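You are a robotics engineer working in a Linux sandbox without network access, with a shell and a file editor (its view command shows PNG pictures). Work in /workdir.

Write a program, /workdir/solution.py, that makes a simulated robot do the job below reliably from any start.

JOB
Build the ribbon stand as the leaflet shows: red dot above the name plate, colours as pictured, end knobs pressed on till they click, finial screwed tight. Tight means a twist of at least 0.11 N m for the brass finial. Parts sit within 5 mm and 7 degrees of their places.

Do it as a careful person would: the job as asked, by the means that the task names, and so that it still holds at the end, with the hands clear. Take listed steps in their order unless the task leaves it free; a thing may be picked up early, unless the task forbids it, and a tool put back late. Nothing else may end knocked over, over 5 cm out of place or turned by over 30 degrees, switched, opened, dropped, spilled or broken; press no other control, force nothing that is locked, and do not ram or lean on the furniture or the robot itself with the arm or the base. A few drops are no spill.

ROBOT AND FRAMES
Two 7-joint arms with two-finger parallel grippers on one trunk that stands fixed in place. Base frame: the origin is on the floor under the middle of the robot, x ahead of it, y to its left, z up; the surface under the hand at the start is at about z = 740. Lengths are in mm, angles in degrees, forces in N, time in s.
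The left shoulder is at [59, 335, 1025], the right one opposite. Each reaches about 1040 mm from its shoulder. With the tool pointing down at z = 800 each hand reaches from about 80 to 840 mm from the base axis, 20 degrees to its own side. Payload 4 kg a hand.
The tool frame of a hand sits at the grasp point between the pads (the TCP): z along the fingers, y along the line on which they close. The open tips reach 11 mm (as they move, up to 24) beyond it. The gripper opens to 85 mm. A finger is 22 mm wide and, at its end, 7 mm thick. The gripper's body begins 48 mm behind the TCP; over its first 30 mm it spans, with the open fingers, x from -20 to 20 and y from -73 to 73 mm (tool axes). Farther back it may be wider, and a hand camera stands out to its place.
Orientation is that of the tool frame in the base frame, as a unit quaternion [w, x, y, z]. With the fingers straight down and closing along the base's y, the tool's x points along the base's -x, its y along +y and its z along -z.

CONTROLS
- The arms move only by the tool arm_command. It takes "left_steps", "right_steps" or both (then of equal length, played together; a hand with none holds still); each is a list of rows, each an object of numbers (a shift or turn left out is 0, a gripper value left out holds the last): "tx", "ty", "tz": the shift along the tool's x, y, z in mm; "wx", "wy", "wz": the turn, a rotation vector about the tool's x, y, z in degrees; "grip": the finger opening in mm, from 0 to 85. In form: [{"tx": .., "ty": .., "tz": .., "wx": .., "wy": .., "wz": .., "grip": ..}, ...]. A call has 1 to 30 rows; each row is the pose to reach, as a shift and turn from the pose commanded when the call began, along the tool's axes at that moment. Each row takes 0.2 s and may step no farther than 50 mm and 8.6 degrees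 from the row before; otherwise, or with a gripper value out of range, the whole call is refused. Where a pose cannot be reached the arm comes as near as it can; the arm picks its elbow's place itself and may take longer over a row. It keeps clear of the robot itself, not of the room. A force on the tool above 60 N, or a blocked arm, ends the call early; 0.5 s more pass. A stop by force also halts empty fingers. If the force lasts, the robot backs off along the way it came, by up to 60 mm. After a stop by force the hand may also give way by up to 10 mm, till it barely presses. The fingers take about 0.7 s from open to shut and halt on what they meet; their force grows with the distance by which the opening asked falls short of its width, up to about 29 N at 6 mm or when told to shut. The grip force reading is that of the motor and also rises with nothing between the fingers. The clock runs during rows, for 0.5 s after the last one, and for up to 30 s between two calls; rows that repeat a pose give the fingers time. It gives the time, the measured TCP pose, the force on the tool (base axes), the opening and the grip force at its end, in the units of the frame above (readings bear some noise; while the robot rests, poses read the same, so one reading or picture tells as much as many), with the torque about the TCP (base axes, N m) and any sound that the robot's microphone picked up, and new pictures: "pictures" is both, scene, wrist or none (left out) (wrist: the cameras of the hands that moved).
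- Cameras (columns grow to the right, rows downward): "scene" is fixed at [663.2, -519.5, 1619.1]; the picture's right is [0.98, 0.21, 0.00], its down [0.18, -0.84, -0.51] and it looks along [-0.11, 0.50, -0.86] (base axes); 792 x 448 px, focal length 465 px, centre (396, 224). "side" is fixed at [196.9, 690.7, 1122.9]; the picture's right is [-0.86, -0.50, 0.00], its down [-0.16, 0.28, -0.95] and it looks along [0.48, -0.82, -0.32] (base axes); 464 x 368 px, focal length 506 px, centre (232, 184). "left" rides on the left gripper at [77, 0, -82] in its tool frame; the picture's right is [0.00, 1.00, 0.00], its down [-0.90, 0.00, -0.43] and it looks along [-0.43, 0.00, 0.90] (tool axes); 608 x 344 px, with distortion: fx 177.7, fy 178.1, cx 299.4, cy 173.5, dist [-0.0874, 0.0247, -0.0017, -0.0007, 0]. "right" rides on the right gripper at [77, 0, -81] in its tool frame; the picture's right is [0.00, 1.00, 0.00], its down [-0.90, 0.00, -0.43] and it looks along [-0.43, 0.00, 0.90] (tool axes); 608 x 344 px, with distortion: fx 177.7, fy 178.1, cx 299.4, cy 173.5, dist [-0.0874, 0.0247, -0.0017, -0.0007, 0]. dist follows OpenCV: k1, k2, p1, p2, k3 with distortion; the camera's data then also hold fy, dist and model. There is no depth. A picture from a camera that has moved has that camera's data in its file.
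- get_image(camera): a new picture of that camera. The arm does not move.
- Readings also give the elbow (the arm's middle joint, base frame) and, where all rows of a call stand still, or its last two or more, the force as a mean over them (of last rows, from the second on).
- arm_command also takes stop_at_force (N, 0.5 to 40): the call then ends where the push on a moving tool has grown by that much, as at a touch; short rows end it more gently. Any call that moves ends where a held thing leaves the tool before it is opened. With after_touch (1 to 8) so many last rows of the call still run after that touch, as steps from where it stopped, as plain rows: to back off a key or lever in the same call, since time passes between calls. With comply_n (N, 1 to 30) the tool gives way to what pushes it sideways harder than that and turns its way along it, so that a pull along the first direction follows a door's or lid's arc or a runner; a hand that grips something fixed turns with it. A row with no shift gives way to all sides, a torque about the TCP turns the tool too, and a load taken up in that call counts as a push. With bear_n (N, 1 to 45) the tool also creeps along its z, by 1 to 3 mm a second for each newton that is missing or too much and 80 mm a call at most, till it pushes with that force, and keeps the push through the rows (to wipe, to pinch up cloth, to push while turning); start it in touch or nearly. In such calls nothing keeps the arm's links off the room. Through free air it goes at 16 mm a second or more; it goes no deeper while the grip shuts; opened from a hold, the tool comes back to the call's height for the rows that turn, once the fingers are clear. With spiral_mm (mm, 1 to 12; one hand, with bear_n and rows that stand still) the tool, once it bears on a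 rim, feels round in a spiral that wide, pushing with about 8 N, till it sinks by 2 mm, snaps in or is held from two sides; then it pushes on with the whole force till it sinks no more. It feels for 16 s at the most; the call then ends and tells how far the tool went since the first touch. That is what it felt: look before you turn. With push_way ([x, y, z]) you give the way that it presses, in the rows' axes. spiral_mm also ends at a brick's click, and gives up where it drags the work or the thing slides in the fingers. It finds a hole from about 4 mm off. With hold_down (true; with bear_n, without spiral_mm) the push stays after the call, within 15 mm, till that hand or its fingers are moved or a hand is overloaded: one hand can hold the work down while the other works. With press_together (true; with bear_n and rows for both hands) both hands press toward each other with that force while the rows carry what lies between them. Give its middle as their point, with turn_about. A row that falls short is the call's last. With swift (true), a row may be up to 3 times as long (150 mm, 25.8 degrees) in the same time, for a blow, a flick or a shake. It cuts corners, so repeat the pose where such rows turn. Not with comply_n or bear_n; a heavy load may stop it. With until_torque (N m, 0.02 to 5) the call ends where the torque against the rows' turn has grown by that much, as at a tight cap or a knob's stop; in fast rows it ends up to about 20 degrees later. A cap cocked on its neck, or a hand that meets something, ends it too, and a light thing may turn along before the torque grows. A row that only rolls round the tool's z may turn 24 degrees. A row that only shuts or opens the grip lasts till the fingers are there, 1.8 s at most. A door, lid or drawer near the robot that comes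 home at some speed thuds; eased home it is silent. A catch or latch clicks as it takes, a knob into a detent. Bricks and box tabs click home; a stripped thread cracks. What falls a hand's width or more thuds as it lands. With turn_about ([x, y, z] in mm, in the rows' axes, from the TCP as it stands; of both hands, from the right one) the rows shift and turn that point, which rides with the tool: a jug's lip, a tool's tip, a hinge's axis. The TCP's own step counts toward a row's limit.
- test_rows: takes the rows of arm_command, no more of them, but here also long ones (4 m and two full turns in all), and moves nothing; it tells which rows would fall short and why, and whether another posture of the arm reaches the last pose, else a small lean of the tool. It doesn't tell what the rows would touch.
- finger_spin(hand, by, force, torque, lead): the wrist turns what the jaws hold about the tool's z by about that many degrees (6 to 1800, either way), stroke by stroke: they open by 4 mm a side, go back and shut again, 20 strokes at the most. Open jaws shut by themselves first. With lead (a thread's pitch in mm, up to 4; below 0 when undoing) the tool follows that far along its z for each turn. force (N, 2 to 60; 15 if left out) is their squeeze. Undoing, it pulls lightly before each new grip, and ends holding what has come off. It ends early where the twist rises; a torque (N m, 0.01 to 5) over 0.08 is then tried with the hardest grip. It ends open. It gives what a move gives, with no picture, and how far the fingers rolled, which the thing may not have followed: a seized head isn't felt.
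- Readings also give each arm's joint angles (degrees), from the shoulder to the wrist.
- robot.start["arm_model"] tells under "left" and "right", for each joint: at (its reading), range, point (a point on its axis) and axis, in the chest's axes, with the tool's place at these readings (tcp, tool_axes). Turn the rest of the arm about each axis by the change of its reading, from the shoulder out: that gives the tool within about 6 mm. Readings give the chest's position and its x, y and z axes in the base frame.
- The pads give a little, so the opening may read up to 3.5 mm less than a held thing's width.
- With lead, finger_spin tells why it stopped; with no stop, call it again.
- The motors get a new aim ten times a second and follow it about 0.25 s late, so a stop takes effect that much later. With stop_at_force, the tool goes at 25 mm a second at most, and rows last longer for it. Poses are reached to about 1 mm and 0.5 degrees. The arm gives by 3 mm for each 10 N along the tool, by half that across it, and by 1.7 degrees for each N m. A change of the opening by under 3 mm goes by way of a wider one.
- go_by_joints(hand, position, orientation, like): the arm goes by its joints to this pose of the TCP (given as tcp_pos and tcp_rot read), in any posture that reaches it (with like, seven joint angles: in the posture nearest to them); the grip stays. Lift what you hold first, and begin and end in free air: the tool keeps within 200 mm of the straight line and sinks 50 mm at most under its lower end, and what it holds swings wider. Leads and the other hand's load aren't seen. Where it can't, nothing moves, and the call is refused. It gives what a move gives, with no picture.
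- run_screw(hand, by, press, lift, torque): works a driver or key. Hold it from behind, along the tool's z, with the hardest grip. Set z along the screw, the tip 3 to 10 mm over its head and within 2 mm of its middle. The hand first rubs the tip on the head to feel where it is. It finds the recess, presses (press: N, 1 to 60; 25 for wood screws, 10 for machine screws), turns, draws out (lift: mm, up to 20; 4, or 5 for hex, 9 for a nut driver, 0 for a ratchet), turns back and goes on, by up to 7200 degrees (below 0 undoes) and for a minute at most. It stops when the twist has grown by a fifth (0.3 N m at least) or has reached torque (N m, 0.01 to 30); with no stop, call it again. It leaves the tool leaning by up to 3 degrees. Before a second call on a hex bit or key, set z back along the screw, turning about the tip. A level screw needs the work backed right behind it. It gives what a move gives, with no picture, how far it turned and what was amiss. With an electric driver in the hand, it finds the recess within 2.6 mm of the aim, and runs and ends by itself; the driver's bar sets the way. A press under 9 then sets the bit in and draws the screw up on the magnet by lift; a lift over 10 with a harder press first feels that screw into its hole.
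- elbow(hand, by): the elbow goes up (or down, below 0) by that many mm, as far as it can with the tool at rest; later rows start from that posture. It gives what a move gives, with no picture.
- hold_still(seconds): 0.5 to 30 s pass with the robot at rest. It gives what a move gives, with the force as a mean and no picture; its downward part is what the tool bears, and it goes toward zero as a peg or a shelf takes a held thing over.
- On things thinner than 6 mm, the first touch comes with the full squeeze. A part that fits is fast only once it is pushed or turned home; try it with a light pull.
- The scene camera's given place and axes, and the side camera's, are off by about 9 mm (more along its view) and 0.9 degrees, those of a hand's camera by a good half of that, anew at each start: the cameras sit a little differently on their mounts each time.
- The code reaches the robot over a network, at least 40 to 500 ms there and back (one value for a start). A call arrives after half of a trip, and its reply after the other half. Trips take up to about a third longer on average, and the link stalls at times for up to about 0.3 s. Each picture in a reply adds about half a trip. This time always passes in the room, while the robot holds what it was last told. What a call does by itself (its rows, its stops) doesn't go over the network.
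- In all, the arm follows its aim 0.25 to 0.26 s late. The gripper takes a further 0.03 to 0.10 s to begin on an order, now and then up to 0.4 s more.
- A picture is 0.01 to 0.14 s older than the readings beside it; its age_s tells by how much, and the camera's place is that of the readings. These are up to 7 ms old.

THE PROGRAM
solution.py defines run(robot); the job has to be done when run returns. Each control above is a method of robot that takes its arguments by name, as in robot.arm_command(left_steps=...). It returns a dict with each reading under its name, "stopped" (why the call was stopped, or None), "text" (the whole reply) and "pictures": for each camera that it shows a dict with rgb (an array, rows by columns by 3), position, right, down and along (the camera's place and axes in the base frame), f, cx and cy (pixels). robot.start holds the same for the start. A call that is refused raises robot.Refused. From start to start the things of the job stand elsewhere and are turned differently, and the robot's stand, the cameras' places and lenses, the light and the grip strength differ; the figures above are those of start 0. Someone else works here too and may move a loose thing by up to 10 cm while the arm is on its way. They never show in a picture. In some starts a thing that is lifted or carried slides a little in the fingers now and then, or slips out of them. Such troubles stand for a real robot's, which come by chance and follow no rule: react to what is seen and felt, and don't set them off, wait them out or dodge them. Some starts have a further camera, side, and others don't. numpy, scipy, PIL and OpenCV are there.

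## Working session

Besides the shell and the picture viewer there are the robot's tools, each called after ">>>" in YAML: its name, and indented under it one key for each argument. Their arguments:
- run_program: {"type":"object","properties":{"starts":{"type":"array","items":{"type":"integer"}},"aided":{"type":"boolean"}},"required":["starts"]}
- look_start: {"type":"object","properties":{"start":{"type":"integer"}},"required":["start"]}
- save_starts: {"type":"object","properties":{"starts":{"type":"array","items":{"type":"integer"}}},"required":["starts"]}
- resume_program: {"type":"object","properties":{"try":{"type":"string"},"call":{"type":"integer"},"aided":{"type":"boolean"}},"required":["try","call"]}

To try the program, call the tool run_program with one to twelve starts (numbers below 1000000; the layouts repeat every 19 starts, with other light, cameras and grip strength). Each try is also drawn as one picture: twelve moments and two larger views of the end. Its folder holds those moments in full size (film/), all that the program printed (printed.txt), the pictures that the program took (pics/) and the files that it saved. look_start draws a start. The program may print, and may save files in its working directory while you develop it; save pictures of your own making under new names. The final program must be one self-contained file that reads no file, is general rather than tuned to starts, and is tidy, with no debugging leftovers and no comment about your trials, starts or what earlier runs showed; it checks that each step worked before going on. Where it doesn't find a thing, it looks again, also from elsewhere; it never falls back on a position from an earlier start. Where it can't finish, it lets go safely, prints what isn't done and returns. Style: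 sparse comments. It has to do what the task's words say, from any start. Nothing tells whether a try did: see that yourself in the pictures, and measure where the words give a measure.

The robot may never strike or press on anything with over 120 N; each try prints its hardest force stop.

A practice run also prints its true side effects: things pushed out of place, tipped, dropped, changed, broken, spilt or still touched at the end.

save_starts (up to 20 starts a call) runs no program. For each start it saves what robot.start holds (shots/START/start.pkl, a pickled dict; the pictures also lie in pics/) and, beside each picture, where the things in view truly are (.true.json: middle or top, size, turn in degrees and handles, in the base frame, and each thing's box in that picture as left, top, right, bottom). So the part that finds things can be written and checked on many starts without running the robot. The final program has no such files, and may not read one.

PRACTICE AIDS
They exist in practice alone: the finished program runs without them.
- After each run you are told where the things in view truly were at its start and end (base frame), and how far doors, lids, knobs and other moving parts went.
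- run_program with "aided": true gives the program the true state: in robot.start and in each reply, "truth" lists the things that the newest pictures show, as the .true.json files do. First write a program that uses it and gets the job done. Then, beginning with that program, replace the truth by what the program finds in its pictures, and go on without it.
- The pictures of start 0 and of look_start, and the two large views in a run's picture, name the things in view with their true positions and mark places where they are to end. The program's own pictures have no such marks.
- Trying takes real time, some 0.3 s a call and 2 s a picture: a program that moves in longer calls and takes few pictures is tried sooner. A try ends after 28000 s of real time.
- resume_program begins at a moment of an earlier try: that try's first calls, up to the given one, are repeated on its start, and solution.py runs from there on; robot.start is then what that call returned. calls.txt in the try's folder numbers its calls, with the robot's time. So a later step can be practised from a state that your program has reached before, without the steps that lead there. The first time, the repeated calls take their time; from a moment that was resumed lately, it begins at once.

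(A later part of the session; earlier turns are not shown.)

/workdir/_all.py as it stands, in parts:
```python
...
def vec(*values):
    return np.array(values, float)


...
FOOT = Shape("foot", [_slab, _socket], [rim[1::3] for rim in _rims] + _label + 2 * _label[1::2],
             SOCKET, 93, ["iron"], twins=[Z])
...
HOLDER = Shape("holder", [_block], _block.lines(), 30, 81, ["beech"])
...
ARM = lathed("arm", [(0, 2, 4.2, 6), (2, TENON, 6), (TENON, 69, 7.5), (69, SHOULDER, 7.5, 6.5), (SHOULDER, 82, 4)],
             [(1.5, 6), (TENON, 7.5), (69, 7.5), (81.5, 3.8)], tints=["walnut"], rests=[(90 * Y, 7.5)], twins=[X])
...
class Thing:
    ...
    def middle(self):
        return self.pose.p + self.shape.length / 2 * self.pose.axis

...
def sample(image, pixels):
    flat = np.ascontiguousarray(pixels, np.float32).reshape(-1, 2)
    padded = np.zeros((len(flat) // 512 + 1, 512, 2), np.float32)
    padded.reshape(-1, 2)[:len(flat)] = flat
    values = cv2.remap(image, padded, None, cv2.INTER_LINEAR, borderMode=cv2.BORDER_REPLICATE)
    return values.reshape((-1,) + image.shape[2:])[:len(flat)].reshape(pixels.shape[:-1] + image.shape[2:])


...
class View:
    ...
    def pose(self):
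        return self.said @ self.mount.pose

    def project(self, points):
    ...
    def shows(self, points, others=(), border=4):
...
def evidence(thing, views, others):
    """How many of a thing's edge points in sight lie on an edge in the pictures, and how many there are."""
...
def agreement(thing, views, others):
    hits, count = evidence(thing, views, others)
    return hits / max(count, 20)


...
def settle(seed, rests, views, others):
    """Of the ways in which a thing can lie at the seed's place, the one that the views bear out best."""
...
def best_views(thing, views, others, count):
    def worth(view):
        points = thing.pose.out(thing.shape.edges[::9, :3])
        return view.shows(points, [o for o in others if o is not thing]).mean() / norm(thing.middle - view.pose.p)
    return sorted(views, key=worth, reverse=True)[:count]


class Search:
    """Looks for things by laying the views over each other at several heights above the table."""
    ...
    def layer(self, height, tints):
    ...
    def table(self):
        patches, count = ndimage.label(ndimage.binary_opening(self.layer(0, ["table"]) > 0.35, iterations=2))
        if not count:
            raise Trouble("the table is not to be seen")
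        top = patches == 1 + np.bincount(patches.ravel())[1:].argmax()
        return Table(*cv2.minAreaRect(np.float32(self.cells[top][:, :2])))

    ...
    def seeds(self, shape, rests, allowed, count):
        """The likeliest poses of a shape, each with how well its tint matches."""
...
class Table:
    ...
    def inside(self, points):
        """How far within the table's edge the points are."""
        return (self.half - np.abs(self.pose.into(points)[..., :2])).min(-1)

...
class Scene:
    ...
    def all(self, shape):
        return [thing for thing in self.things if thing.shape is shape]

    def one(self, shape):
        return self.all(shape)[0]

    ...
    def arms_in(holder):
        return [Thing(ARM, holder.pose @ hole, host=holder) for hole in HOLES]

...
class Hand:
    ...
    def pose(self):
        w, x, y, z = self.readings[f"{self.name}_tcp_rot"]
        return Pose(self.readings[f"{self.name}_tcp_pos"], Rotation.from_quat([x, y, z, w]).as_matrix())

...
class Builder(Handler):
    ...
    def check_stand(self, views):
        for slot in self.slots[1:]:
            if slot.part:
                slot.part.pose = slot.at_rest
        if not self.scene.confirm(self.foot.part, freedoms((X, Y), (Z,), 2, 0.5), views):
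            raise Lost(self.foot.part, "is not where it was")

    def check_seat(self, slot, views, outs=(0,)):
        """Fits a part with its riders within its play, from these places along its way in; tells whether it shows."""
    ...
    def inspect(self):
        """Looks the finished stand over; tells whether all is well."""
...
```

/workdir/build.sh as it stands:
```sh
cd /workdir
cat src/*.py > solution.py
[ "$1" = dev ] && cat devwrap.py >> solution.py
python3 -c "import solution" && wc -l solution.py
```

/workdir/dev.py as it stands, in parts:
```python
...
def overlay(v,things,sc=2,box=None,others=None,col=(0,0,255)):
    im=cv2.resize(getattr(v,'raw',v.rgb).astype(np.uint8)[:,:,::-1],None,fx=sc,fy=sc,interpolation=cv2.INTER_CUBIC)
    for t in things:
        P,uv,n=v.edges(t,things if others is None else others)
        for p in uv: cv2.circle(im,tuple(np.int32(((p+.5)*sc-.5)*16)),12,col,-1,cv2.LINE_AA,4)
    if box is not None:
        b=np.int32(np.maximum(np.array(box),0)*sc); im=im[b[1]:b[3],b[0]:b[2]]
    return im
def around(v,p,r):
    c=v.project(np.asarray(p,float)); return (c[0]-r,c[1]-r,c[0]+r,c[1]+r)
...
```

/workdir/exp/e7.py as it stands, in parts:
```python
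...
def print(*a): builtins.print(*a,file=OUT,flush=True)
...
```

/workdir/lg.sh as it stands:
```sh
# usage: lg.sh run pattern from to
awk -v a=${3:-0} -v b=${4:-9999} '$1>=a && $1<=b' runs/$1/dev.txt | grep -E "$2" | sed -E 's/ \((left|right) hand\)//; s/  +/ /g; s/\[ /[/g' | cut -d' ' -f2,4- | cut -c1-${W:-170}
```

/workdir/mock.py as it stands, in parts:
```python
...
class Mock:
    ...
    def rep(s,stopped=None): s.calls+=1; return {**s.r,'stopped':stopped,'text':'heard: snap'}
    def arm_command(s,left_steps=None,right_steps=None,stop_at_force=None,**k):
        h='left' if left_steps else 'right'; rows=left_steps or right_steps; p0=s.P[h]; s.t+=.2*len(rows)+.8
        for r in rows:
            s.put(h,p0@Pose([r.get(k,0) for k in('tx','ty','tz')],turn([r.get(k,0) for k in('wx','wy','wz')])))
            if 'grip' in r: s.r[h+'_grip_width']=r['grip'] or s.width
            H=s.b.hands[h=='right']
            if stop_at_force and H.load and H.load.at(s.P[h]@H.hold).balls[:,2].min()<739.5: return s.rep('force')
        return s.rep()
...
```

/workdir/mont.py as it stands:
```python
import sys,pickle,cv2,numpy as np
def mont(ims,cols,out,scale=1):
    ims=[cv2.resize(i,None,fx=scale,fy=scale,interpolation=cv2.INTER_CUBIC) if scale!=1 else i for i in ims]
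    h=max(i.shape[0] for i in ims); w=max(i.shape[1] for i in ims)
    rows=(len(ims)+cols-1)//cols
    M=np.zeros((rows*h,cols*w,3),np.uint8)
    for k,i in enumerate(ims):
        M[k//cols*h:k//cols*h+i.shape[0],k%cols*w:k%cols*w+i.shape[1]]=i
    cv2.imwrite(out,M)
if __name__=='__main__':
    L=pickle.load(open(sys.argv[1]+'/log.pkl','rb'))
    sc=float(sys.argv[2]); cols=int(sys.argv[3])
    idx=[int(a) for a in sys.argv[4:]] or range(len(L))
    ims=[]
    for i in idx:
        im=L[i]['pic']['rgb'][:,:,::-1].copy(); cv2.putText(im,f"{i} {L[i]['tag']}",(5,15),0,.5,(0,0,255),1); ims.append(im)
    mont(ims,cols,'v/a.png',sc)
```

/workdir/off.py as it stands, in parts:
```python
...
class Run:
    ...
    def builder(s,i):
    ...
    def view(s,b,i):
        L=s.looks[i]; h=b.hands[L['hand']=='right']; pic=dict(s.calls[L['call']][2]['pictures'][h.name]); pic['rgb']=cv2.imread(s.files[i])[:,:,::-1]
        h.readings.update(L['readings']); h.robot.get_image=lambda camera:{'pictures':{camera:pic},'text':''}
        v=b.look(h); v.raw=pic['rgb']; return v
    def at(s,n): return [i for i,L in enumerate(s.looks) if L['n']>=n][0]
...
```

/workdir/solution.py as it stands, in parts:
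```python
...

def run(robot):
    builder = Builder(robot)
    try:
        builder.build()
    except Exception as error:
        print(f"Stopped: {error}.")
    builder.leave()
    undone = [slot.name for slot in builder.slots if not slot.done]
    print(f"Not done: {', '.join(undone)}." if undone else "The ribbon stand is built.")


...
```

```bash
cd /workdir && cat dev.py | head -60; W=170 sh lg.sh 013_start5 '=====|TROUBLE|REFIND|pic|confirm' 140 220 | head -70
```

```text
import glob,pickle,sys,time
SRC=''.join(open(f).read() for f in sorted(glob.glob('/workdir/src/*.py')))
open('/workdir/_all.py','w').write(SRC)
from _all import *
import _all
from mont import mont
np.set_printoptions(precision=2,suppress=True,linewidth=200)
SH={'foot':FOOT,'post':POST,'spool arm':ARM,'ribbon spool':SPOOL,'knob':KNOB,'finial':FINIAL,'holder':HOLDER}
NAME={id(v):k for k,v in SH.items()}
def true_things(T):
    out=[]
    for t in T:
        for k,s in SH.items():
            if k in t['name'] and t['tilt']<3:
                th=Thing(s,Pose(vec(*t['centre'][:2],t['foot_top_z'][0]),turn(t['yaw']*Z)),t['name'].split()[1] if s is SPOOL else None); out.append(th)
    return out
def tcp(st,h):
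    q=st[h+'_tcp_rot']; return Pose(st[h+'_tcp_pos'],Rotation.from_quat([q[1],q[2],q[3],q[0]]).as_matrix())
def mkview(e,mounts):
    v=View(e['pic'],mounts[e['cam']],[gripper(tcp(e['state'],h),e['state'][h+'_grip_width']) for h in('left','right')],tcp(e['state'],e['cam']) if e['cam'] in('left','right') else None); v.raw=e['pic']['rgb']; return v
def overlay(v,things,sc=2,box=None,others=None,col=(0,0,255)):
    im=cv2.resize(getattr(v,'raw',v.rgb).astype(np.uint8)[:,:,::-1],None,fx=sc,fy=sc,interpolation=cv2.INTER_CUBIC)
    for t in things:
        P,uv,n=v.edges(t,things if others is None else others)
        for p in uv: cv2.circle(im,tuple(np.int32(((p+.5)*sc-.5)*16)),12,col,-1,cv2.LINE_AA,4)
    if box is not None:
        b=np.int32(np.maximum(np.array(box),0)*sc); im=im[b[1]:b[3],b[0]:b[2]]
    return im
def around(v,p,r):
    c=v.project(np.asarray(p,float)); return (c[0]-r,c[1]-r,c[0]+r,c[1]+r)
def ortho(v,pose,u,w,ur,wr,o,sc=4,grid=10):
    a,b=np.meshgrid(np.arange(ur[0],ur[1],1/sc),np.arange(wr[1],wr[0],-1/sc))
    im=sample(v.raw.astype(np.float32),v.project(pose.out(o+a[...,None]*u+b[...,None]*w))).astype(np.uint8)[:,:,::-1].copy()
    for x in np.arange(np.ceil(ur[0]/grid)*grid,ur[1],grid):
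        for y in np.arange(np.ceil(wr[0]/grid)*grid,wr[1],grid):
            c=(int(round((x-ur[0])*sc)),int(round((wr[1]-y)*sc))); cv2.drawMarker(im,c,(255,0,0),0,5,1)
            if x==np.ceil(ur[0]/grid)*grid: cv2.putText(im,str(int(y)),(0,c[1]-2),0,.35,(0,0,255))
    return im
SETS=sorted(glob.glob('/workdir/runs/007_*')+glob.glob('/workdir/runs/009_*'))
def dataset(d):
    L=pickle.load(open(d+'/log.pkl','rb'))
    mounts={c:Mount() for c in('left','right')}
    T={}
    for e in L:
        for t in e['truth'] or []: T[t['name'],round(t['centre'][0]/1),round(t['centre'][1]/1)]=t
    V=[mkview(e,mounts) for e in L if e['tag']=='survey']
    return V,true_things(T.values()),mounts,[t for t in T.values() if 'leaf' in t['name']]
140 l pick_up<fetch<mount [309. 198.3 876.1] n11 off [-2.1 1.4 -0.3] 0.2 el 49 F [-0.5 0.7 -0.4] w 15.2 
144 pic left look<look<mount #33
145 pic right look<look<mount #34
145 confirm foot True agree 0.76/401 moved 0.4 0.3 ERR [0.8 -0.3 0. ] yaw -90.0/-89.9 tilt 0/0.0
150 pic left look<look<mount #35
151 pic right look<look<mount #36
151 confirm foot True agree 0.73/421 moved 0.2 0.0 ERR [0.9 -0.1 0. ] yaw -90.0/-89.9 tilt 0/0.0
151 ===== arm for the gold spool
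153 r grip<pick_up<fetch [377.6 -30.3 964.6] n2 off [0.7 0.8 0.2] 0.0 el 20 F [-1. -0.4 -0.1] w 39.3 
154 r move<travel<pick_up [382.9 144.5 874.8] n22 off [-0.9 2.7 -1. ] 0.2 el 38 F [0.2 0.8 0. ] w 39.3 
155 pic right look<look<pick_up #37
155 confirm holder True agree 0.92/71 moved 1.0 0.1 ERR [0.5 -1. -0. ] yaw -75.0/105.2 tilt 0/0.0
156 r move<grasp<pick_up [386.1 140.5 856.2] n4 off [1.4 -1.2 0.4] 0.4 el 42 F [0.2 -0.1 0.7] w 39.3 
157 r feel<grasp<pick_up [384.3 139.4 810.5] n11 off [-0.4 -2.3 -0.3] 0.1 el 55 F [0.5 0.8 -0.1] w 39.3 
158 r grip<grasp<pick_up [384.1 139.9 810.8] n2 off [-0.2 0.5 0.3] 0.1 el 56 F [-0.9 0.8 0. ] w 14.7 
159 r pick_up<fetch<mount [385. 140.5 876.7] n11 off [0.8 0.8 1. ] 0.1 el 37 F [0.4 -0.1 0.2] w 14.7 
160 TROUBLE the arm slipped out of the fingers
164 pic left look<look<look_from #38
166 pic left look<look<look_from #39
170 pic right look<look<look_from #40
172 pic right look<look<look_from #41
175 pic left look<look<look_from #42
178 pic left look<look<look_from #43
180 pic left look<look<look_from #44
182 pic left look<look<look_from #45
185 pic left look<look<look_from #46
187 pic left look<look<look_from #47
187 REFIND arm False [316.9 -156.5 893.8] [0.5 -0.7 0.5] ERR [-171.1 -141.5 -39.2] yaw -180.0/36.5 tilt 92/60.6
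189 pic left look<look<look_from #48
191 pic left look<look<look_from #49
194 pic left look<look<look_from #50
197 pic right look<look<look_from #51
199 pic right look<look<look_from #52
202 pic right look<look<look_from #53
206 pic left look<look<look_from #54
209 pic left look<look<look_from #55
211 pic left look<look<look_from #56
211 REFIND arm False [316.9 -156.5 893.8] [0.5 -0.7 0.5] ERR [-171.1 -141.5 -39.2] yaw -180.0/36.5 tilt 92/60.6
211 ===== arm for the gold spool
213 r grip<pick_up<fetch [390.1 -469.3 1111.3] n2 off [0.2 0.5 0.5] 0.1 el 43 F [-0.8 -0.1 0.7] w 39.2 
214 r move<travel<pick_up [377. 201.5 873.7] n20 off [-0.8 -2.2 -2.1] 0.2 el 30 F [-0.7 -0.8 -0.4] w 39.2 
215 pic right look<look<pick_up #57
215 confirm holder True agree 0.93/88 moved 0.3 0.2 ERR [0.3 -0.1 -0. ] yaw -76.0/104.1 tilt 0/0.0
216 r move<grasp<pick_up [378.6 204.4 855.5] n4 off [0.3 0.7 -0.3] 0.3 el 28 F [-0.2 0.3 0.5] w 39.2 
217 r feel<grasp<pick_up [377.1 203.1 810.5] n10 off [-1.2 -0.6 -0.3] 0.1 el 38 F [0.2 0.3 0.8] w 39.2 
218 r grip<grasp<pick_up [376.5 204. 810.6] n2 off [-1.2 0.6 -0. ] 0.1 el 32 F [1.1 -0.1 -0.3] w 14.7 
219 r pick_up<fetch<mount [378. 204.1 876.1] n11 off [0.9 0.4 0.5] 0.2 el 27 F [-0.8 -0.5 -0.1] w 14.7 
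```

```bash
cd /workdir && cat > t.py <<'E'
from off import *
R=Run('013_start5')
b=R.builder(47)
V=[R.view(b,i) for i in range(38,57)]
T=[t for i in range(38,57) for t in R.looks[i]['truth'] if 'spool arm' in t['name']]
for t in {tuple(np.round(t['centre'])):t for t in T}.values(): print(t['centre'],t['yaw'],t['tilt'])
for i in range(38,57):
    print(i,R.looks[i]['hand'],V[i-38].pose.p.round(),[ (np.round(t['centre']).tolist()) for t in R.looks[i]['truth'] if 'spool arm' in t['name'] and t['centre'][2]<760])
P=vec(456,-337,748)
ims=[]
for i,v in enumerate(V):
    if v.shows(P[None])[0]:
        ims.append(overlay(v,[],4,around(v,P,35))); print('shown',i+38)
mont(ims,'v/a.png',4) if 0 else None
import inspect; print(inspect.signature(mont))
pickle.dump(ims,open('/tmp/ims.pkl','wb'))
E
python3 t.py; cat mont.py
```

```text
[487.0, 47.0, 897.0] -180.0 92
[488.0, -15.0, 933.0] -180.0 92
[374.0, 209.0, 789.0] -76.0 0
[456.0, -337.0, 748.0] -135.0 90
38 left [ 549.  172. 1180.] [[456.0, -337.0, 748.0]]
39 left [ 494.  224. 1179.] [[456.0, -337.0, 748.0]]
40 right [ 551. -177. 1180.] [[456.0, -337.0, 748.0]]
41 right [ 500. -216. 1185.] [[456.0, -337.0, 748.0]]
42 left [290. 263. 933.] [[456.0, -337.0, 748.0]]
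43 left [180. 143. 941.] [[456.0, -337.0, 748.0]]
44 left [284.  21. 935.] [[456.0, -337.0, 748.0]]
45 left [385. 284. 931.] [[456.0, -337.0, 748.0]]
46 left [275. 168. 935.] [[456.0, -337.0, 748.0]]
47 left [375.  37. 935.] [[456.0, -337.0, 748.0]]
48 left [ 493.  382. 1184.] [[456.0, -337.0, 748.0]]
49 left [ 546.  102. 1143.] [[456.0, -337.0, 748.0]]
50 left [ 443.  129. 1166.] [[456.0, -337.0, 748.0]]
51 right [ 500. -376. 1189.] [[456.0, -337.0, 748.0]]
52 right [ 546. -106. 1144.] [[456.0, -337.0, 748.0]]
53 right [ 440. -118. 1169.] [[456.0, -337.0, 748.0]]
54 left [384. 285. 929.] [[456.0, -337.0, 748.0]]
55 left [276. 169. 933.] [[456.0, -337.0, 748.0]]
56 left [374.  39. 934.] [[456.0, -337.0, 748.0]]
shown 38
shown 39
shown 49
shown 50
shown 51
shown 53
(ims, cols, out, scale=1)
import sys,pickle,cv2,numpy as np
def mont(ims,cols,out,scale=1):
    ims=[cv2.resize(i,None,fx=scale,fy=scale,interpolation=cv2.INTER_CUBIC) if scale!=1 else i for i in ims]
    h=max(i.shape[0] for i in ims); w=max(i.shape[1] for i in ims)
    rows=(len(ims)+cols-1)//cols
    M=np.zeros((rows*h,cols*w,3),np.uint8)
    for k,i in enumerate(ims):
        M[k//cols*h:k//cols*h+i.shape[0],k%cols*w:k%cols*w+i.shape[1]]=i
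    cv2.imwrite(out,M)
if __name__=='__main__':
    L=pickle.load(open(sys.argv[1]+'/log.pkl','rb'))
    sc=float(sys.argv[2]); cols=int(sys.argv[3])
    idx=[int(a) for a in sys.argv[4:]] or range(len(L))
    ims=[]
    for i in idx:
        im=L[i]['pic']['rgb'][:,:,::-1].copy(); cv2.putText(im,f"{i} {L[i]['tag']}",(5,15),0,.5,(0,0,255),1); ims.append(im)
    mont(ims,cols,'v/a.png',sc)
```

```bash
cd /workdir && cat > t.py <<'E'
from off import *
R=Run('013_start5')
b=R.builder(53)
idx=[38,39,40,41,48,49,50,51,52,53]
V=[R.view(b,i) for i in idx]
P=vec(456,-337,748)
mont([overlay(v,[],4,around(v,P,30)) for v in V if np.all(v.project(P)>0) and np.all(v.project(P)<v.size)],5,'v/a.png')
S=b.scene; others=S.things
search=Search(V,[o for o in others if o.shape not in (FOOT,HOLDER)],*S.table.bounds)
allowed=S.table.inside(search.cells)>4
for tint,seed in search.seeds(ARM,ARM.rests,allowed,10):
    t=settle(seed,ARM.rests,V,others)
    print('%.2f'%tint,seed.middle,seed.pose.axis,'->',t.middle,t.pose.axis,'%.2f'%agreement(t,best_views(t,V,others,5),others))
for t in S.arms_in(S.one(HOLDER)): print(t.middle,'%.2f'%agreement(t,best_views(t,V,others,5),others))
print([(str(t),t.middle.round()) for t in S.things if t.shape is ARM])
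L=search.layer(5,['walnut'])
cv2.imwrite('v/b.png',cv2.resize(np.uint8(255*np.hstack([L,search.layer(5,['table'])])),None,fx=2,fy=2))
for v in V:
    if v.shows(P[None])[0]: print(sample(v.tint,v.project(P[None]+[0,0,5])))
E
python3 t.py
```

```text
0.42 [382. 226. 781.] [0. 0. 1.] -> [382.3  220.56 811.  ] [0. 0. 1.] 0.19
0.32 [402.  166.  747.5] [-0.31  0.95  0.  ] -> [402.69 163.49 775.63] [ 0.21 -0.98  0.02] 0.32
0.27 [410. 134. 781.] [0. 0. 1.] -> [412.16 131.59 811.  ] [0. 0. 1.] 0.21
0.23 [350.  202.  747.5] [-0.1   0.99  0.  ] -> [362.38 197.09 777.36] [-0.09  1.   -0.03] 0.23
0.22 [306.  194.  747.5] [-0.1   0.99  0.  ] -> [307.75 197.29 777.73] [0.22 0.97 0.03] 0.07
0.22 [390.  130.  747.5] [0.91 0.41 0.  ] -> [390.25 125.97 774.39] [ 0.94  0.31 -0.15] 0.31
0.22 [306. 210. 781.] [0. 0. 1.] -> [302.54 208.4  811.  ] [0. 0. 1.] 0.03
0.20 [318.  138.  747.5] [-0.31  0.95  0.  ] -> [313.3  138.14 778.37] [ 0.5  -0.86  0.14] 0.20
0.19 [322. 114. 781.] [0. 0. 1.] -> [321.88 113.64 811.  ] [0. 0. 1.] 0.07
0.18 [346.  118.  747.5] [0.98 0.21 0.  ] -> [349.47 115.54 775.69] [-0.98 -0.2   0.01] 0.17
[391.74 141.2  789.  ] 0.10
[323.83 124.19 789.  ] 0.07
[374.72 209.1  789.  ] 0.42
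[306.82 192.09 789.  ] 0.09
[('arm', array([487., -15., 933.])), ('arm', array([375., 210., 789.])), ('arm', array([487.,  47., 897.]))]
[[ 0.3  -0.02  0.16]]
[[ 0.27 -0.02  0.52]]
[[ 0.27 -0.02  0.38]]
[[ 0.34 -0.03  0.19]]
[[ 0.48 -0.19  0.23]]
[[ 0.36 -0.05  0.15]]
```

View /workdir/v/a.png

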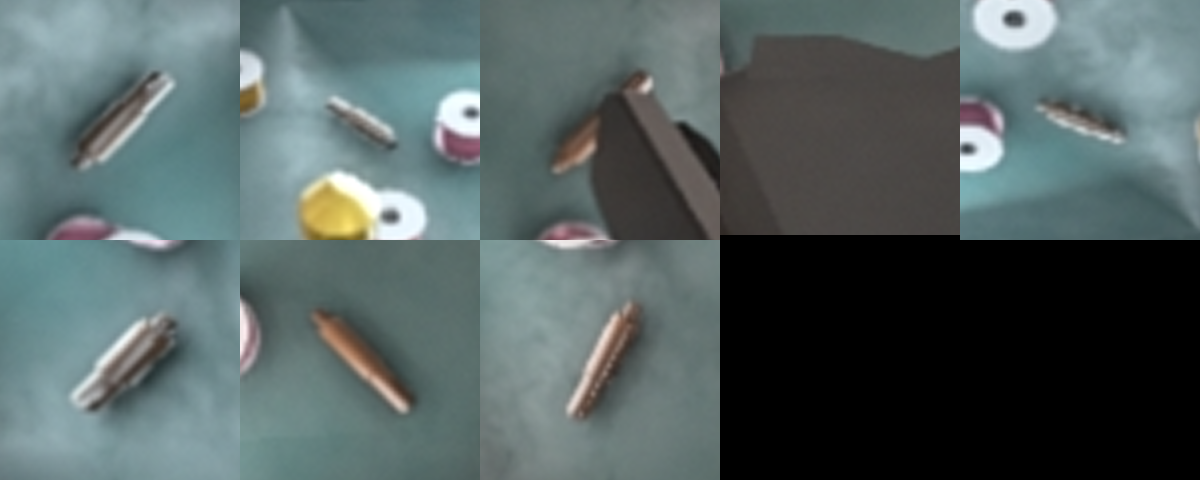

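```bash
cd /workdir && cat slips.py; python3 slips.py 010,011,012,013; grep -n "slipped" runs/013_start2/dev.txt
```

```text
import pickle,glob,sys,numpy as np,re
for p in sys.argv[1].split(','):
  for d in sorted(glob.glob('runs/%s_*'%p)):
    L=open(d+'/dev.txt').read().split('\n'); calls=None
    for k,l in enumerate(L):
        if 'slipped' in l:
            calls=calls or pickle.load(open(d+'/log.pkl','rb'))[0]
            n=int(l.split()[0]); what=l.split(' slipped')[0].split()[-1]; nm={'arm':'spool arm','spool':'ribbon spool'}.get(what,what)
            c=calls[n-1]; h='left' if 'left_steps' in c[1] else 'right'; p=np.array(c[2][h+'_tcp_pos'])
            prev=[x for x in L[:k] if re.match(r' *%d '%n,x)][0].split()
            print(d[5:],what,prev[3],'tcp',p.round(),'rows',len(c[1].get(h+'_steps',[])),(c[2]['stopped'] or '')[:18])
            old={tuple(t['centre']) for cc in calls[:n-1] for t in cc[2].get('truth') or [] if nm in t['name']}; tr=[]
            for cc in calls[n-1:n+25]:
                for t in cc[2].get('truth') or []:
                    if nm in t['name'] and min(np.linalg.norm(np.array(t['centre'])-o) for o in old)>8:
                        old.add(tuple(t['centre'])); tr.append('%.0fs %s t%d'%(cc[2]['clock']-c[2]['clock'],list(map(int,t['centre'])),t['tilt']))
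            print('    ',' | '.join(tr[:6]))
010_start2 finial move<travel<insert tcp [ 617. -164.  958.] rows 15 stopped in row 8 (
     0s [650, -151, 755] t74
011_start5 spool move<shift<pick_up tcp [ 364. -324.  821.] rows 11 stopped in row 10 
     
012_start0 post move<travel<insert tcp [ 672.  129. 1001.] rows 16 stopped in row 9 (
     0s [622, 352, 754] t90 | 52s [622, 351, 817] t90 | 58s [410, -5, 915] t0
013_start14 knob move<travel<mount tcp [ 370. -141.  834.] rows 30 stopped in row 11 
     0s [317, -140, 754] t90 | 57s [317, -139, 817] t90
013_start2 knob move<travel<mount tcp [ 518. -150.  873.] rows 30 stopped in row 24 
     0s [-468, -501, 50] t144 | 5s [-677, -584, 14] t90
013_start2 knob move<travel<mount tcp [ 581. -203.  855.] rows 30 stopped in row 18 
     0s [543, -180, 750] t180
013_start5 arm move<travel<mount tcp [ 326. -169.  912.] rows 30 stopped in row 27 
     0s [456, -337, 748] t90
457: 326  992.1 TROUBLE the knob slipped out of the fingers
502: 364 1095.9 TROUBLE the knob slipped out of the fingers
```

```bash
cd /workdir && awk '$1>=319 && $1<=327' runs/013_start2/dev.txt | cut -c1-330; awk '$1>=158 && $1<=160' runs/013_start5/dev.txt | cut -c1-330; sed -n '322,328p' runs/013_start2/calls.txt | cut -c1-200; cat ev.py; python3 ev.py 013 | cut -c1-200 | head -40
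```

```text
 319  974.5    r move<travel<pick_up [362.5 -57.8 834.3] n18 off [0.6 0.4 1.1] 0.2 el 162 F [0.9 0.  0. ] w 52.7  
 320  974.5   pic right look<look<pick_up #70
 320  974.5 confirm knob True agree 1.00/80 moved 0.8 0.0 ERR [-0.8  0.5  0.5] yaw -121.0/0.0 tilt 0/0.0
 321  976.4    r move<grasp<pick_up [361.3 -57.6 813.3] n4 off [-0.3 -0.2  0.1] 0.3 el 156 F [ 0.2 -0.2  0.3] w 52.7  
 322  979.3    r feel<grasp<pick_up [360.8 -57.8 767.3] n11 off [-0.8 -0.4 -0.9] 0.2 el 155 F [0.3 0.  0.9] w 52.7  
 323  980.9    r grip<grasp<pick_up [360.8 -57.6 768.2] n2 off [-0.4 -0.   0.4] 0.3 el 156 F [-0.2  0.3  0.2] w 28.7  
 324  983.8    r pick_up<fetch<mount [362.3 -57.2 832.6] n11 off [ 1.3  0.4 -0.4] 0.1 el 164 F [ 1.4 -0.1 -0.2] w 28.7  
 325  986.4    r raise_elbow<travel<mount [361.9 -57.  833. ]  el 34 F [0.  0.4 0.2] w 28.7  
 326  992.1    r move<travel<mount [ 517.6 -149.9  873.1] n30 off [-73.7   8.   11.3] 52.9 el 57 F [-0.4  0.3 -0.4] w 0.1 row 24 (right hand): the held thing left the tool ['heard: thud, thud, thud']
 326  992.1      load ERR [ 30.1 -96.7 111.9] yaw 106.0/-141.1 tilt 0/69.1
 326  992.1 TROUBLE the knob slipped out of the fingers
 327  997.0    r move<travel<park [ 387.3 -469.  1109.1] n20 off [-2.7  1.  -0.9] 0.2 el 46 F [ 0.4 -0.5  0.1] w 0.1  
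 158  544.9    r grip<grasp<pick_up [384.1 139.9 810.8] n2 off [-0.2  0.5  0.3] 0.1 el 56 F [-0.9  0.8  0. ] w 14.7  
 159  547.7    r pick_up<fetch<mount [385.  140.5 876.7] n11 off [0.8 0.8 1. ] 0.1 el 37 F [ 0.4 -0.1  0.2] w 14.7  
 160  554.0    r move<travel<mount [ 325.7 -168.7  911.6] n30 off [-88.6 -67.3   6. ] 31.9 el 58 F [-0.3 -0.5 -0.7] w 0.0 row 27 (right hand): the held thing left the tool ['heard: thud']
 160  554.0      load ERR [-171.1 -141.5  -39.2] yaw -180.0/36.5 tilt 92/60.6
 160  554.0 TROUBLE the arm slipped out of the fingers
322 979.3 s arm_command
323 980.9 s arm_command
324 983.8 s arm_command
325 986.4 s elbow
326 992.1 s arm_command
327 997.0 s arm_command
328 1001.8 s arm_command
"""events in runs: loose things moved, slides, slips"""
import pickle,sys,glob,re,numpy as np
for d in sorted(glob.glob('runs/%s_*'%sys.argv[1])):
    calls,looks=pickle.load(open(d+'/log.pkl','rb')); known={}; print(d[5:])
    last=None
    for l in open(d+'/dev.txt'):
        if 'PICK' in l: last=None; what=l.split('PICK')[1].split('[')[0]
        if ' hold ' in l: last=None
        m=re.search(r'load ERR \[(.*?)\].*tilt (\S+)/(\S+)',l)
        if m:
            e=np.array(m[1].split(),float)
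            if (np.linalg.norm(e)>2.8 or abs(float(m[2])-float(m[3]))>3) and (last is None or np.linalg.norm(e-last)>2): print('   slide',what,' '.join(l.split()))
            last=e
        if 'TROUBLE' in l: print('  ',' '.join(l.split())[:150])
013_start14
   slide  knob right grip 0  260 800.1 load ERR [47.2 6.5 66. ] yaw 55.0/-53.0 tilt 90/30.8
   260 800.1 TROUBLE the knob slipped out of the fingers
013_start18
   slide  foot right grip 0  39 105.2 load ERR [ 0.1 -0.8 -3.8] yaw 90.0/90.0 tilt 1/0.2
   185 625.5 TROUBLE the red spool is not where it was
013_start2
   slide  arm right grip 0  126 475.0 load ERR [ -0.4 -17.5 -0.4] yaw 175.0/110.1 tilt 89/88.9
   slide  arm left grip 0  166 568.0 load ERR [-0.3 19.5 0.3] yaw 6.0/98.6 tilt 89/89.3
   slide  arm right grip 0  208 676.9 load ERR [-0.2 -8.9 -0. ] yaw 68.0/100.9 tilt 88/88.7
   slide  knob right grip 0  326 992.1 load ERR [ 30.1 -96.7 111.9] yaw 106.0/-141.1 tilt 0/69.1
   326 992.1 TROUBLE the knob slipped out of the fingers
   slide  knob right grip 0  364 1095.9 load ERR [ 35.5 -13.2 90.5] yaw 78.0/-72.3 tilt 180/37.9
   364 1095.9 TROUBLE the knob slipped out of the fingers
   slide  knob right grip 3  476 1390.3 load ERR [ 0.1 -1.7 -0.5] yaw 4.0/-85.7 tilt 93/89.1
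   481 1397.7 TROUBLE no such part is to be seen
   522 1508.0 TROUBLE no such part is to be seen
   555 1597.7 TROUBLE no such part is to be seen
   601 1724.1 TROUBLE no such part is to be seen
   641 1830.7 TROUBLE no such part is to be seen
   674 1926.0 TROUBLE no such part is to be seen
   701 1999.4 TROUBLE no such part is to be seen
   734 2091.3 TROUBLE no such part is to be seen
013_start5
   slide  arm right grip 0  160 554.0 load ERR [-171.1 -141.5 -39.2] yaw -180.0/36.5 tilt 92/60.6
   160 554.0 TROUBLE the arm slipped out of the fingers
   230 741.3 TROUBLE no such part is to be seen
   289 907.7 TROUBLE no such part is to be seen
   345 1064.0 TROUBLE no such part is to be seen
   400 1215.5 TROUBLE no such part is to be seen
   455 1364.7 TROUBLE no such part is to be seen
   503 1497.3 TROUBLE no such part is to be seen
   559 1649.6 TROUBLE no such part is to be seen
   614 1799.8 TROUBLE no such part is to be seen
013_start6
   slide  foot left grip 0  40 94.0 load ERR [ 0.4 2.6 -2.1] yaw 90.0/89.8 tilt 0/0.2
013_start8
   slide  arm left grip 0  144 534.3 load ERR [ 0.7 3.2 -0.1] yaw 34.0/62.7 tilt 88/89.0
```

```bash
cd /workdir && cat > exp/mkreplay.py <<'E'
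import pickle,sys
short=float(sys.argv[1])
S={}
for d,a,b,w in (('013_start2',322,326,28.7),('013_start5',157,160,14.7)):
    calls=pickle.load(open('runs/%s/log.pkl'%d,'rb'))[0]
    L=[(n,k) for n,k,r in calls[a:b]]
    L[0][1]['right_steps'][0]['grip']=max(w-short,0)
    S[round(calls[a-1][2]['clock'])]=L
open('solution.py','w').write('S='+repr(S)+'''
def run(robot):
    L=S[min(S,key=lambda c:abs(c-robot.start['clock']))]
    for n,k in L+[('hold_still',{'seconds':2})]:
        r=getattr(robot,n)(**k)
        print(n,r['clock'],r['right_tcp_pos'],r['right_grip_width'],r['right_grasp_force'],r['stopped'],[x for x in r['text'].split('\\n') if 'heard' in x])
''')
E
python3 exp/mkreplay.py 3.3 && python3 -c "import solution;print(solution.S.keys())"
```

```text
dict_keys([979, 543])
```

>>> resume_program:
  try: "013_start2"
  call: 322
  aided: true

```text
start 2: the program ran to its end; ended at 995 s after 5 calls; force stops 0; side effects: none; picture: runs/014_start2/film.png
truly, at the start (base frame, mm): iron foot middle [603.0, -36.0, 761.0], turned 91.0 degrees; wooden post middle [575.0, 101.0, 848.0], turned -35.0 degrees; spool arm middle [418.0, 216.0, 789.0], turned -73.0 degrees; small red ribbon spool middle [402.0, -317.0, 755.0], turned -75.0 degrees; spool arm middle [439.0, 149.0, 789.0], turned -73.0 degrees; small gold ribbon spool middle [531.0, -197.0, 755.0], turned 114.0 degrees; spool arm middle [485.0, 237.0, 789.0], turned -73.0 degrees; small blue ribbon spool middle [661.0, -235.0, 755.0], turned -105.0 degrees; spool arm middle [506.0, 170.0, 789.0], turned -73.0 degrees; small pink ribbon spool middle [632.0, -322.0, 755.0], turned 78.0 degrees; brass finial middle [620.0, -161.0, 758.0], turned -152.0 degrees; end knob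 middle [641.0, 115.0, 750.0], turned -115.0 degrees; end knob middle [439.0, 17.0, 750.0], turned -62.0 degrees; end knob middle [359.0, -52.0, 750.0], turned -121.0 degrees; end knob middle [482.0, -39.0, 750.0], turned 106.0 degrees; arm holder middle [462.0, 193.0, 755.0], turned -73.0 degrees
truly, at the end (base frame, mm): iron foot middle [603.0, -36.0, 761.0], turned 91.0 degrees; wooden post middle [603.0, -35.0, 860.0], turned 91.0 degrees; spool arm middle [603.0, -4.0, 933.0], turned -9.0 degrees; small red ribbon spool middle [603.0, -76.0, 818.0], turned -77.0 degrees; spool arm middle [603.0, -67.0, 897.0], turned -170.0 degrees; small gold ribbon spool middle [602.0, 4.0, 854.0], turned 178.0 degrees; spool arm middle [602.0, -4.0, 855.0], turned -9.0 degrees; small blue ribbon spool middle [603.0, -76.0, 896.0], turned -156.0 degrees; spool arm middle [603.0, -67.0, 819.0], turned -8.0 degrees; small pink ribbon spool middle [602.0, 4.0, 932.0], turned 179.0 degrees; brass finial middle [603.0, -35.0, 975.0], turned -179.0 degrees; end knob middle [641.0, 115.0, 750.0], turned -115.0 degrees; end knob middle [439.0, 17.0, 750.0], turned -62.0 degrees; end knob middle [391.0, -111.0, 750.0], turned 5.0 degrees; end knob middle [482.0, -39.0, 750.0], turned 106.0 degrees; arm holder middle [460.0, 193.0, 755.0], turned -73.0 degrees
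arm_command 980.8 [360.9, -57.7, 768.7] 28.8 12.6 None []
arm_command 983.8 [362.2, -57.2, 832.7] 28.8 11.9 None []
elbow 986.4 [361.5, -57.1, 832.9] 28.8 12.7 None []
arm_command 991.9 [520.3, -148.9, 873.0] 25.3 0.0 stopped in row 24 (right hand): the held thing left the tool; the commanded pose is now the measured one ['heard: thud']
hold_still 994.6 [520.3, -148.7, 873.5] 25.3 0.1 None []
```

>>> resume_program:
  try: "013_start5"
  call: 157
  aided: true

```text
start 5: the program ran to its end; ended at 557 s after 4 calls; force stops 0; side effects: ribbon arm is still touched; picture: runs/015_start5/film.png
truly, at the start (base frame, mm): iron foot middle [467.0, -5.0, 761.0], turned -3.0 degrees; wooden post middle [624.0, -1.0, 848.0], turned 158.0 degrees; spool arm middle [306.0, 192.0, 789.0], turned -74.0 degrees; small red ribbon spool middle [440.0, -199.0, 755.0], turned -148.0 degrees; spool arm middle [324.0, 125.0, 789.0], turned -74.0 degrees; small gold ribbon spool middle [573.0, -383.0, 755.0], turned 145.0 degrees; spool arm middle [373.0, 211.0, 789.0], turned -74.0 degrees; small blue ribbon spool middle [529.0, -116.0, 755.0], turned -85.0 degrees; spool arm middle [392.0, 144.0, 789.0], turned -74.0 degrees; small pink ribbon spool middle [363.0, -320.0, 755.0], turned -9.0 degrees; brass finial middle [334.0, -81.0, 758.0], turned -121.0 degrees; end knob middle [462.0, 156.0, 750.0], turned 127.0 degrees; end knob middle [334.0, 43.0, 750.0], turned -73.0 degrees; end knob middle [329.0, -12.0, 750.0], turned -90.0 degrees; end knob middle [404.0, -106.0, 750.0], turned -104.0 degrees; arm holder middle [349.0, 168.0, 755.0], turned -74.0 degrees
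truly, at the end (base frame, mm): iron foot middle [487.0, 16.0, 761.0], turned -90.0 degrees; wooden post middle [487.0, 16.0, 860.0], turned -90.0 degrees; spool arm middle [487.0, 47.0, 897.0], turned -180.0 degrees; small red ribbon spool middle [440.0, -199.0, 755.0], turned -148.0 degrees; spool arm middle [488.0, -15.0, 933.0], turned -180.0 degrees; small gold ribbon spool middle [573.0, -383.0, 755.0], turned 145.0 degrees; spool arm middle [374.0, 209.0, 789.0], turned -76.0 degrees; small blue ribbon spool middle [529.0, -116.0, 755.0], turned -85.0 degrees; spool arm middle [412.0, -83.0, 896.0], turned -169.0 degrees; small pink ribbon spool middle [363.0, -320.0, 755.0], turned -9.0 degrees; brass finial middle [487.0, 16.0, 975.0], turned -135.0 degrees; end knob middle [462.0, 156.0, 750.0], turned 127.0 degrees; end knob middle [334.0, 43.0, 750.0], turned -73.0 degrees; end knob middle [329.0, -12.0, 750.0], turned -90.0 degrees; end knob middle [404.0, -106.0, 750.0], turned -104.0 degrees; arm holder middle [349.0, 167.0, 755.0], turned -76.0 degrees
arm_command 544.9 [384.1, 139.6, 810.8] 14.7 8.4 None []
arm_command 547.7 [385.2, 140.9, 876.7] 14.7 8.4 None []
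arm_command 554.4 [416.1, -102.3, 907.0] 14.7 8.7 None []
hold_still 557.1 [415.8, -102.6, 907.1] 14.7 7.8 None []
```

```bash
cd /workdir && sh build.sh dev >/dev/null
for s in 2 5 6 8; do echo start $s; grep -E -B3 'AGAIN' runs/013_start$s/dev.txt | grep -E 'seat' | cut -c1-150; done
python3 - <<'E'
import pickle,glob,collections,re
W=collections.defaultdict(list)
for d in sorted(glob.glob('runs/01[13]_*')):
    calls=pickle.load(open(d+'/log.pkl','rb'))[0]
    F=[]
    for n,k,r in calls:
        for h in('left','right'):
            s=k.get(h+'_steps')
            if s and s[0].get('grip')==0: W[round(r[h+'_grip_width']/4)].append(r[h+'_grip_width']); F.append(r[h+'_grasp_force'])
    print(d[5:],min(F),max(F),end='; ')
print()
for k in sorted(W): print(min(W[k]),max(W[k]),len(W[k]))
E
```

```text
start 2
 119  460.4 seat arm for the blue spool True agree 0.49/210 out 17.7 ERR [ -0.  -17.5  -0.2] yaw -174.0/-88.2 tilt 92/91.2
 159  553.9 seat arm for the gold spool True agree 0.50/210 out 20.4 ERR [-1.6 19.7 -0.4] yaw -9.0/-89.5 tilt 92/92.0
 201  661.1 seat arm for the red spool True agree 0.48/207 out 9.4 ERR [-0.6 -8.9  0. ] yaw -89.0/-88.4 tilt 91/91.3
start 5
 115  445.7 seat arm for the pink spool True agree 0.61/158 out 3.8 ERR [-0.1 -1.9 -0.1] yaw -180.0/89.4 tilt 92/91.7
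start 6
 150  513.8 seat arm for the gold spool True agree 0.64/197 out 2.9 ERR [-1.2  2.8  0.1] yaw -9.0/-90.0 tilt 92/91.6
 349  990.0 seat knob for the blue spool True agree 0.62/140 out 2.6 ERR [-1.   0.7  0.2] yaw 172.0/-89.7 tilt 92/91.5
start 8
 137  519.0 seat arm for the gold spool True agree 0.60/202 out 3.9 ERR [0.5 3.9 0.5] yaw -123.0/-100.7 tilt 91/91.6
 380 1171.4 seat knob for the pink spool True agree 0.75/143 out 2.5 ERR [-0.7 -0.   0.3] yaw 175.0/-99.3 tilt 92/91.5
011_start0 28.6 28.6; 011_start1 38.4 39.1; 011_start11 33.1 34.8; 011_start12 37.1 38.1; 011_start14 40.3 41.5; 011_start16 19.3 20.2; 011_start3 20.9 28.2; 011_start4 44.2 45.3; 011_start5 27.6 28.7; 011_start6 37.2 38.4; 011_start7 36.0 37.6; 011_start8 35.7 35.7; 013_start14 40.4 41.3; 013_start18 36.3 37.1; 013_start2 25.0 26.3; 013_start5 27.6 28.3; 013_start6 37.2 38.6; 013_start8 35.2 36.5; 
0.2 0.2 1
14.5 15.2 72
27.5 29.9 94
39.9 39.9 1
42.6 43.3 9
55.3 56.3 56
```

```bash
cd /workdir && cat > t.py <<'E'
from off import *
ims=[]
for d,n,name in (('013_start2',119,'arm for the blue spool'),('013_start2',159,'arm for the gold spool'),('013_start8',137,'arm for the gold spool')):
    R=Run(d); i=R.at(n); b=R.builder(i); V=[R.view(b,j) for j in(i-1,i)]
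    slot=[s for s in b.slots if s.name==name][0]
    b.check_stand(V); p0=slot.part.pose
    for out in (0,5,10,15,20):
        slot.part.pose=p0; b.check_seat(slot,V,[out]); print(out,'%.1f'%slot.out(slot.part),[np.round(evidence(slot.part,[v],b.scene.things)) for v in V])
    slot.part.pose=p0
    for v in V:
        ims+=[overlay(v,[],3,around(v,slot.part.middle,50)),overlay(v,[slot.part],3,around(v,slot.part.middle,50),b.scene.things)]
mont(ims,4,'v/a.png')
E
python3 t.py
```

```text
0 -0.4 [array([28., 54.]), array([46., 73.])]
5 6.1 [array([19., 54.]), array([ 37., 106.])]
10 11.0 [array([16., 54.]), array([ 35., 103.])]
15 17.7 [array([70., 98.]), array([ 32., 112.])]
20 18.1 [array([32., 59.]), array([ 30., 112.])]
0 -0.4 [array([24., 54.]), array([42., 73.])]
5 2.8 [array([25., 56.]), array([47., 93.])]
10 9.9 [array([28., 59.]), array([ 34., 110.])]
15 15.0 [array([19., 57.]), array([ 38., 110.])]
20 20.4 [array([68., 98.]), array([ 38., 112.])]
0 0.2 [array([55., 92.]), array([47., 73.])]
5 3.9 [array([68., 99.]), array([ 54., 103.])]
10 11.3 [array([51., 99.]), array([ 33., 101.])]
15 13.6 [array([54., 98.]), array([ 35., 104.])]
20 19.6 [array([27., 54.]), array([ 31., 108.])]
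```

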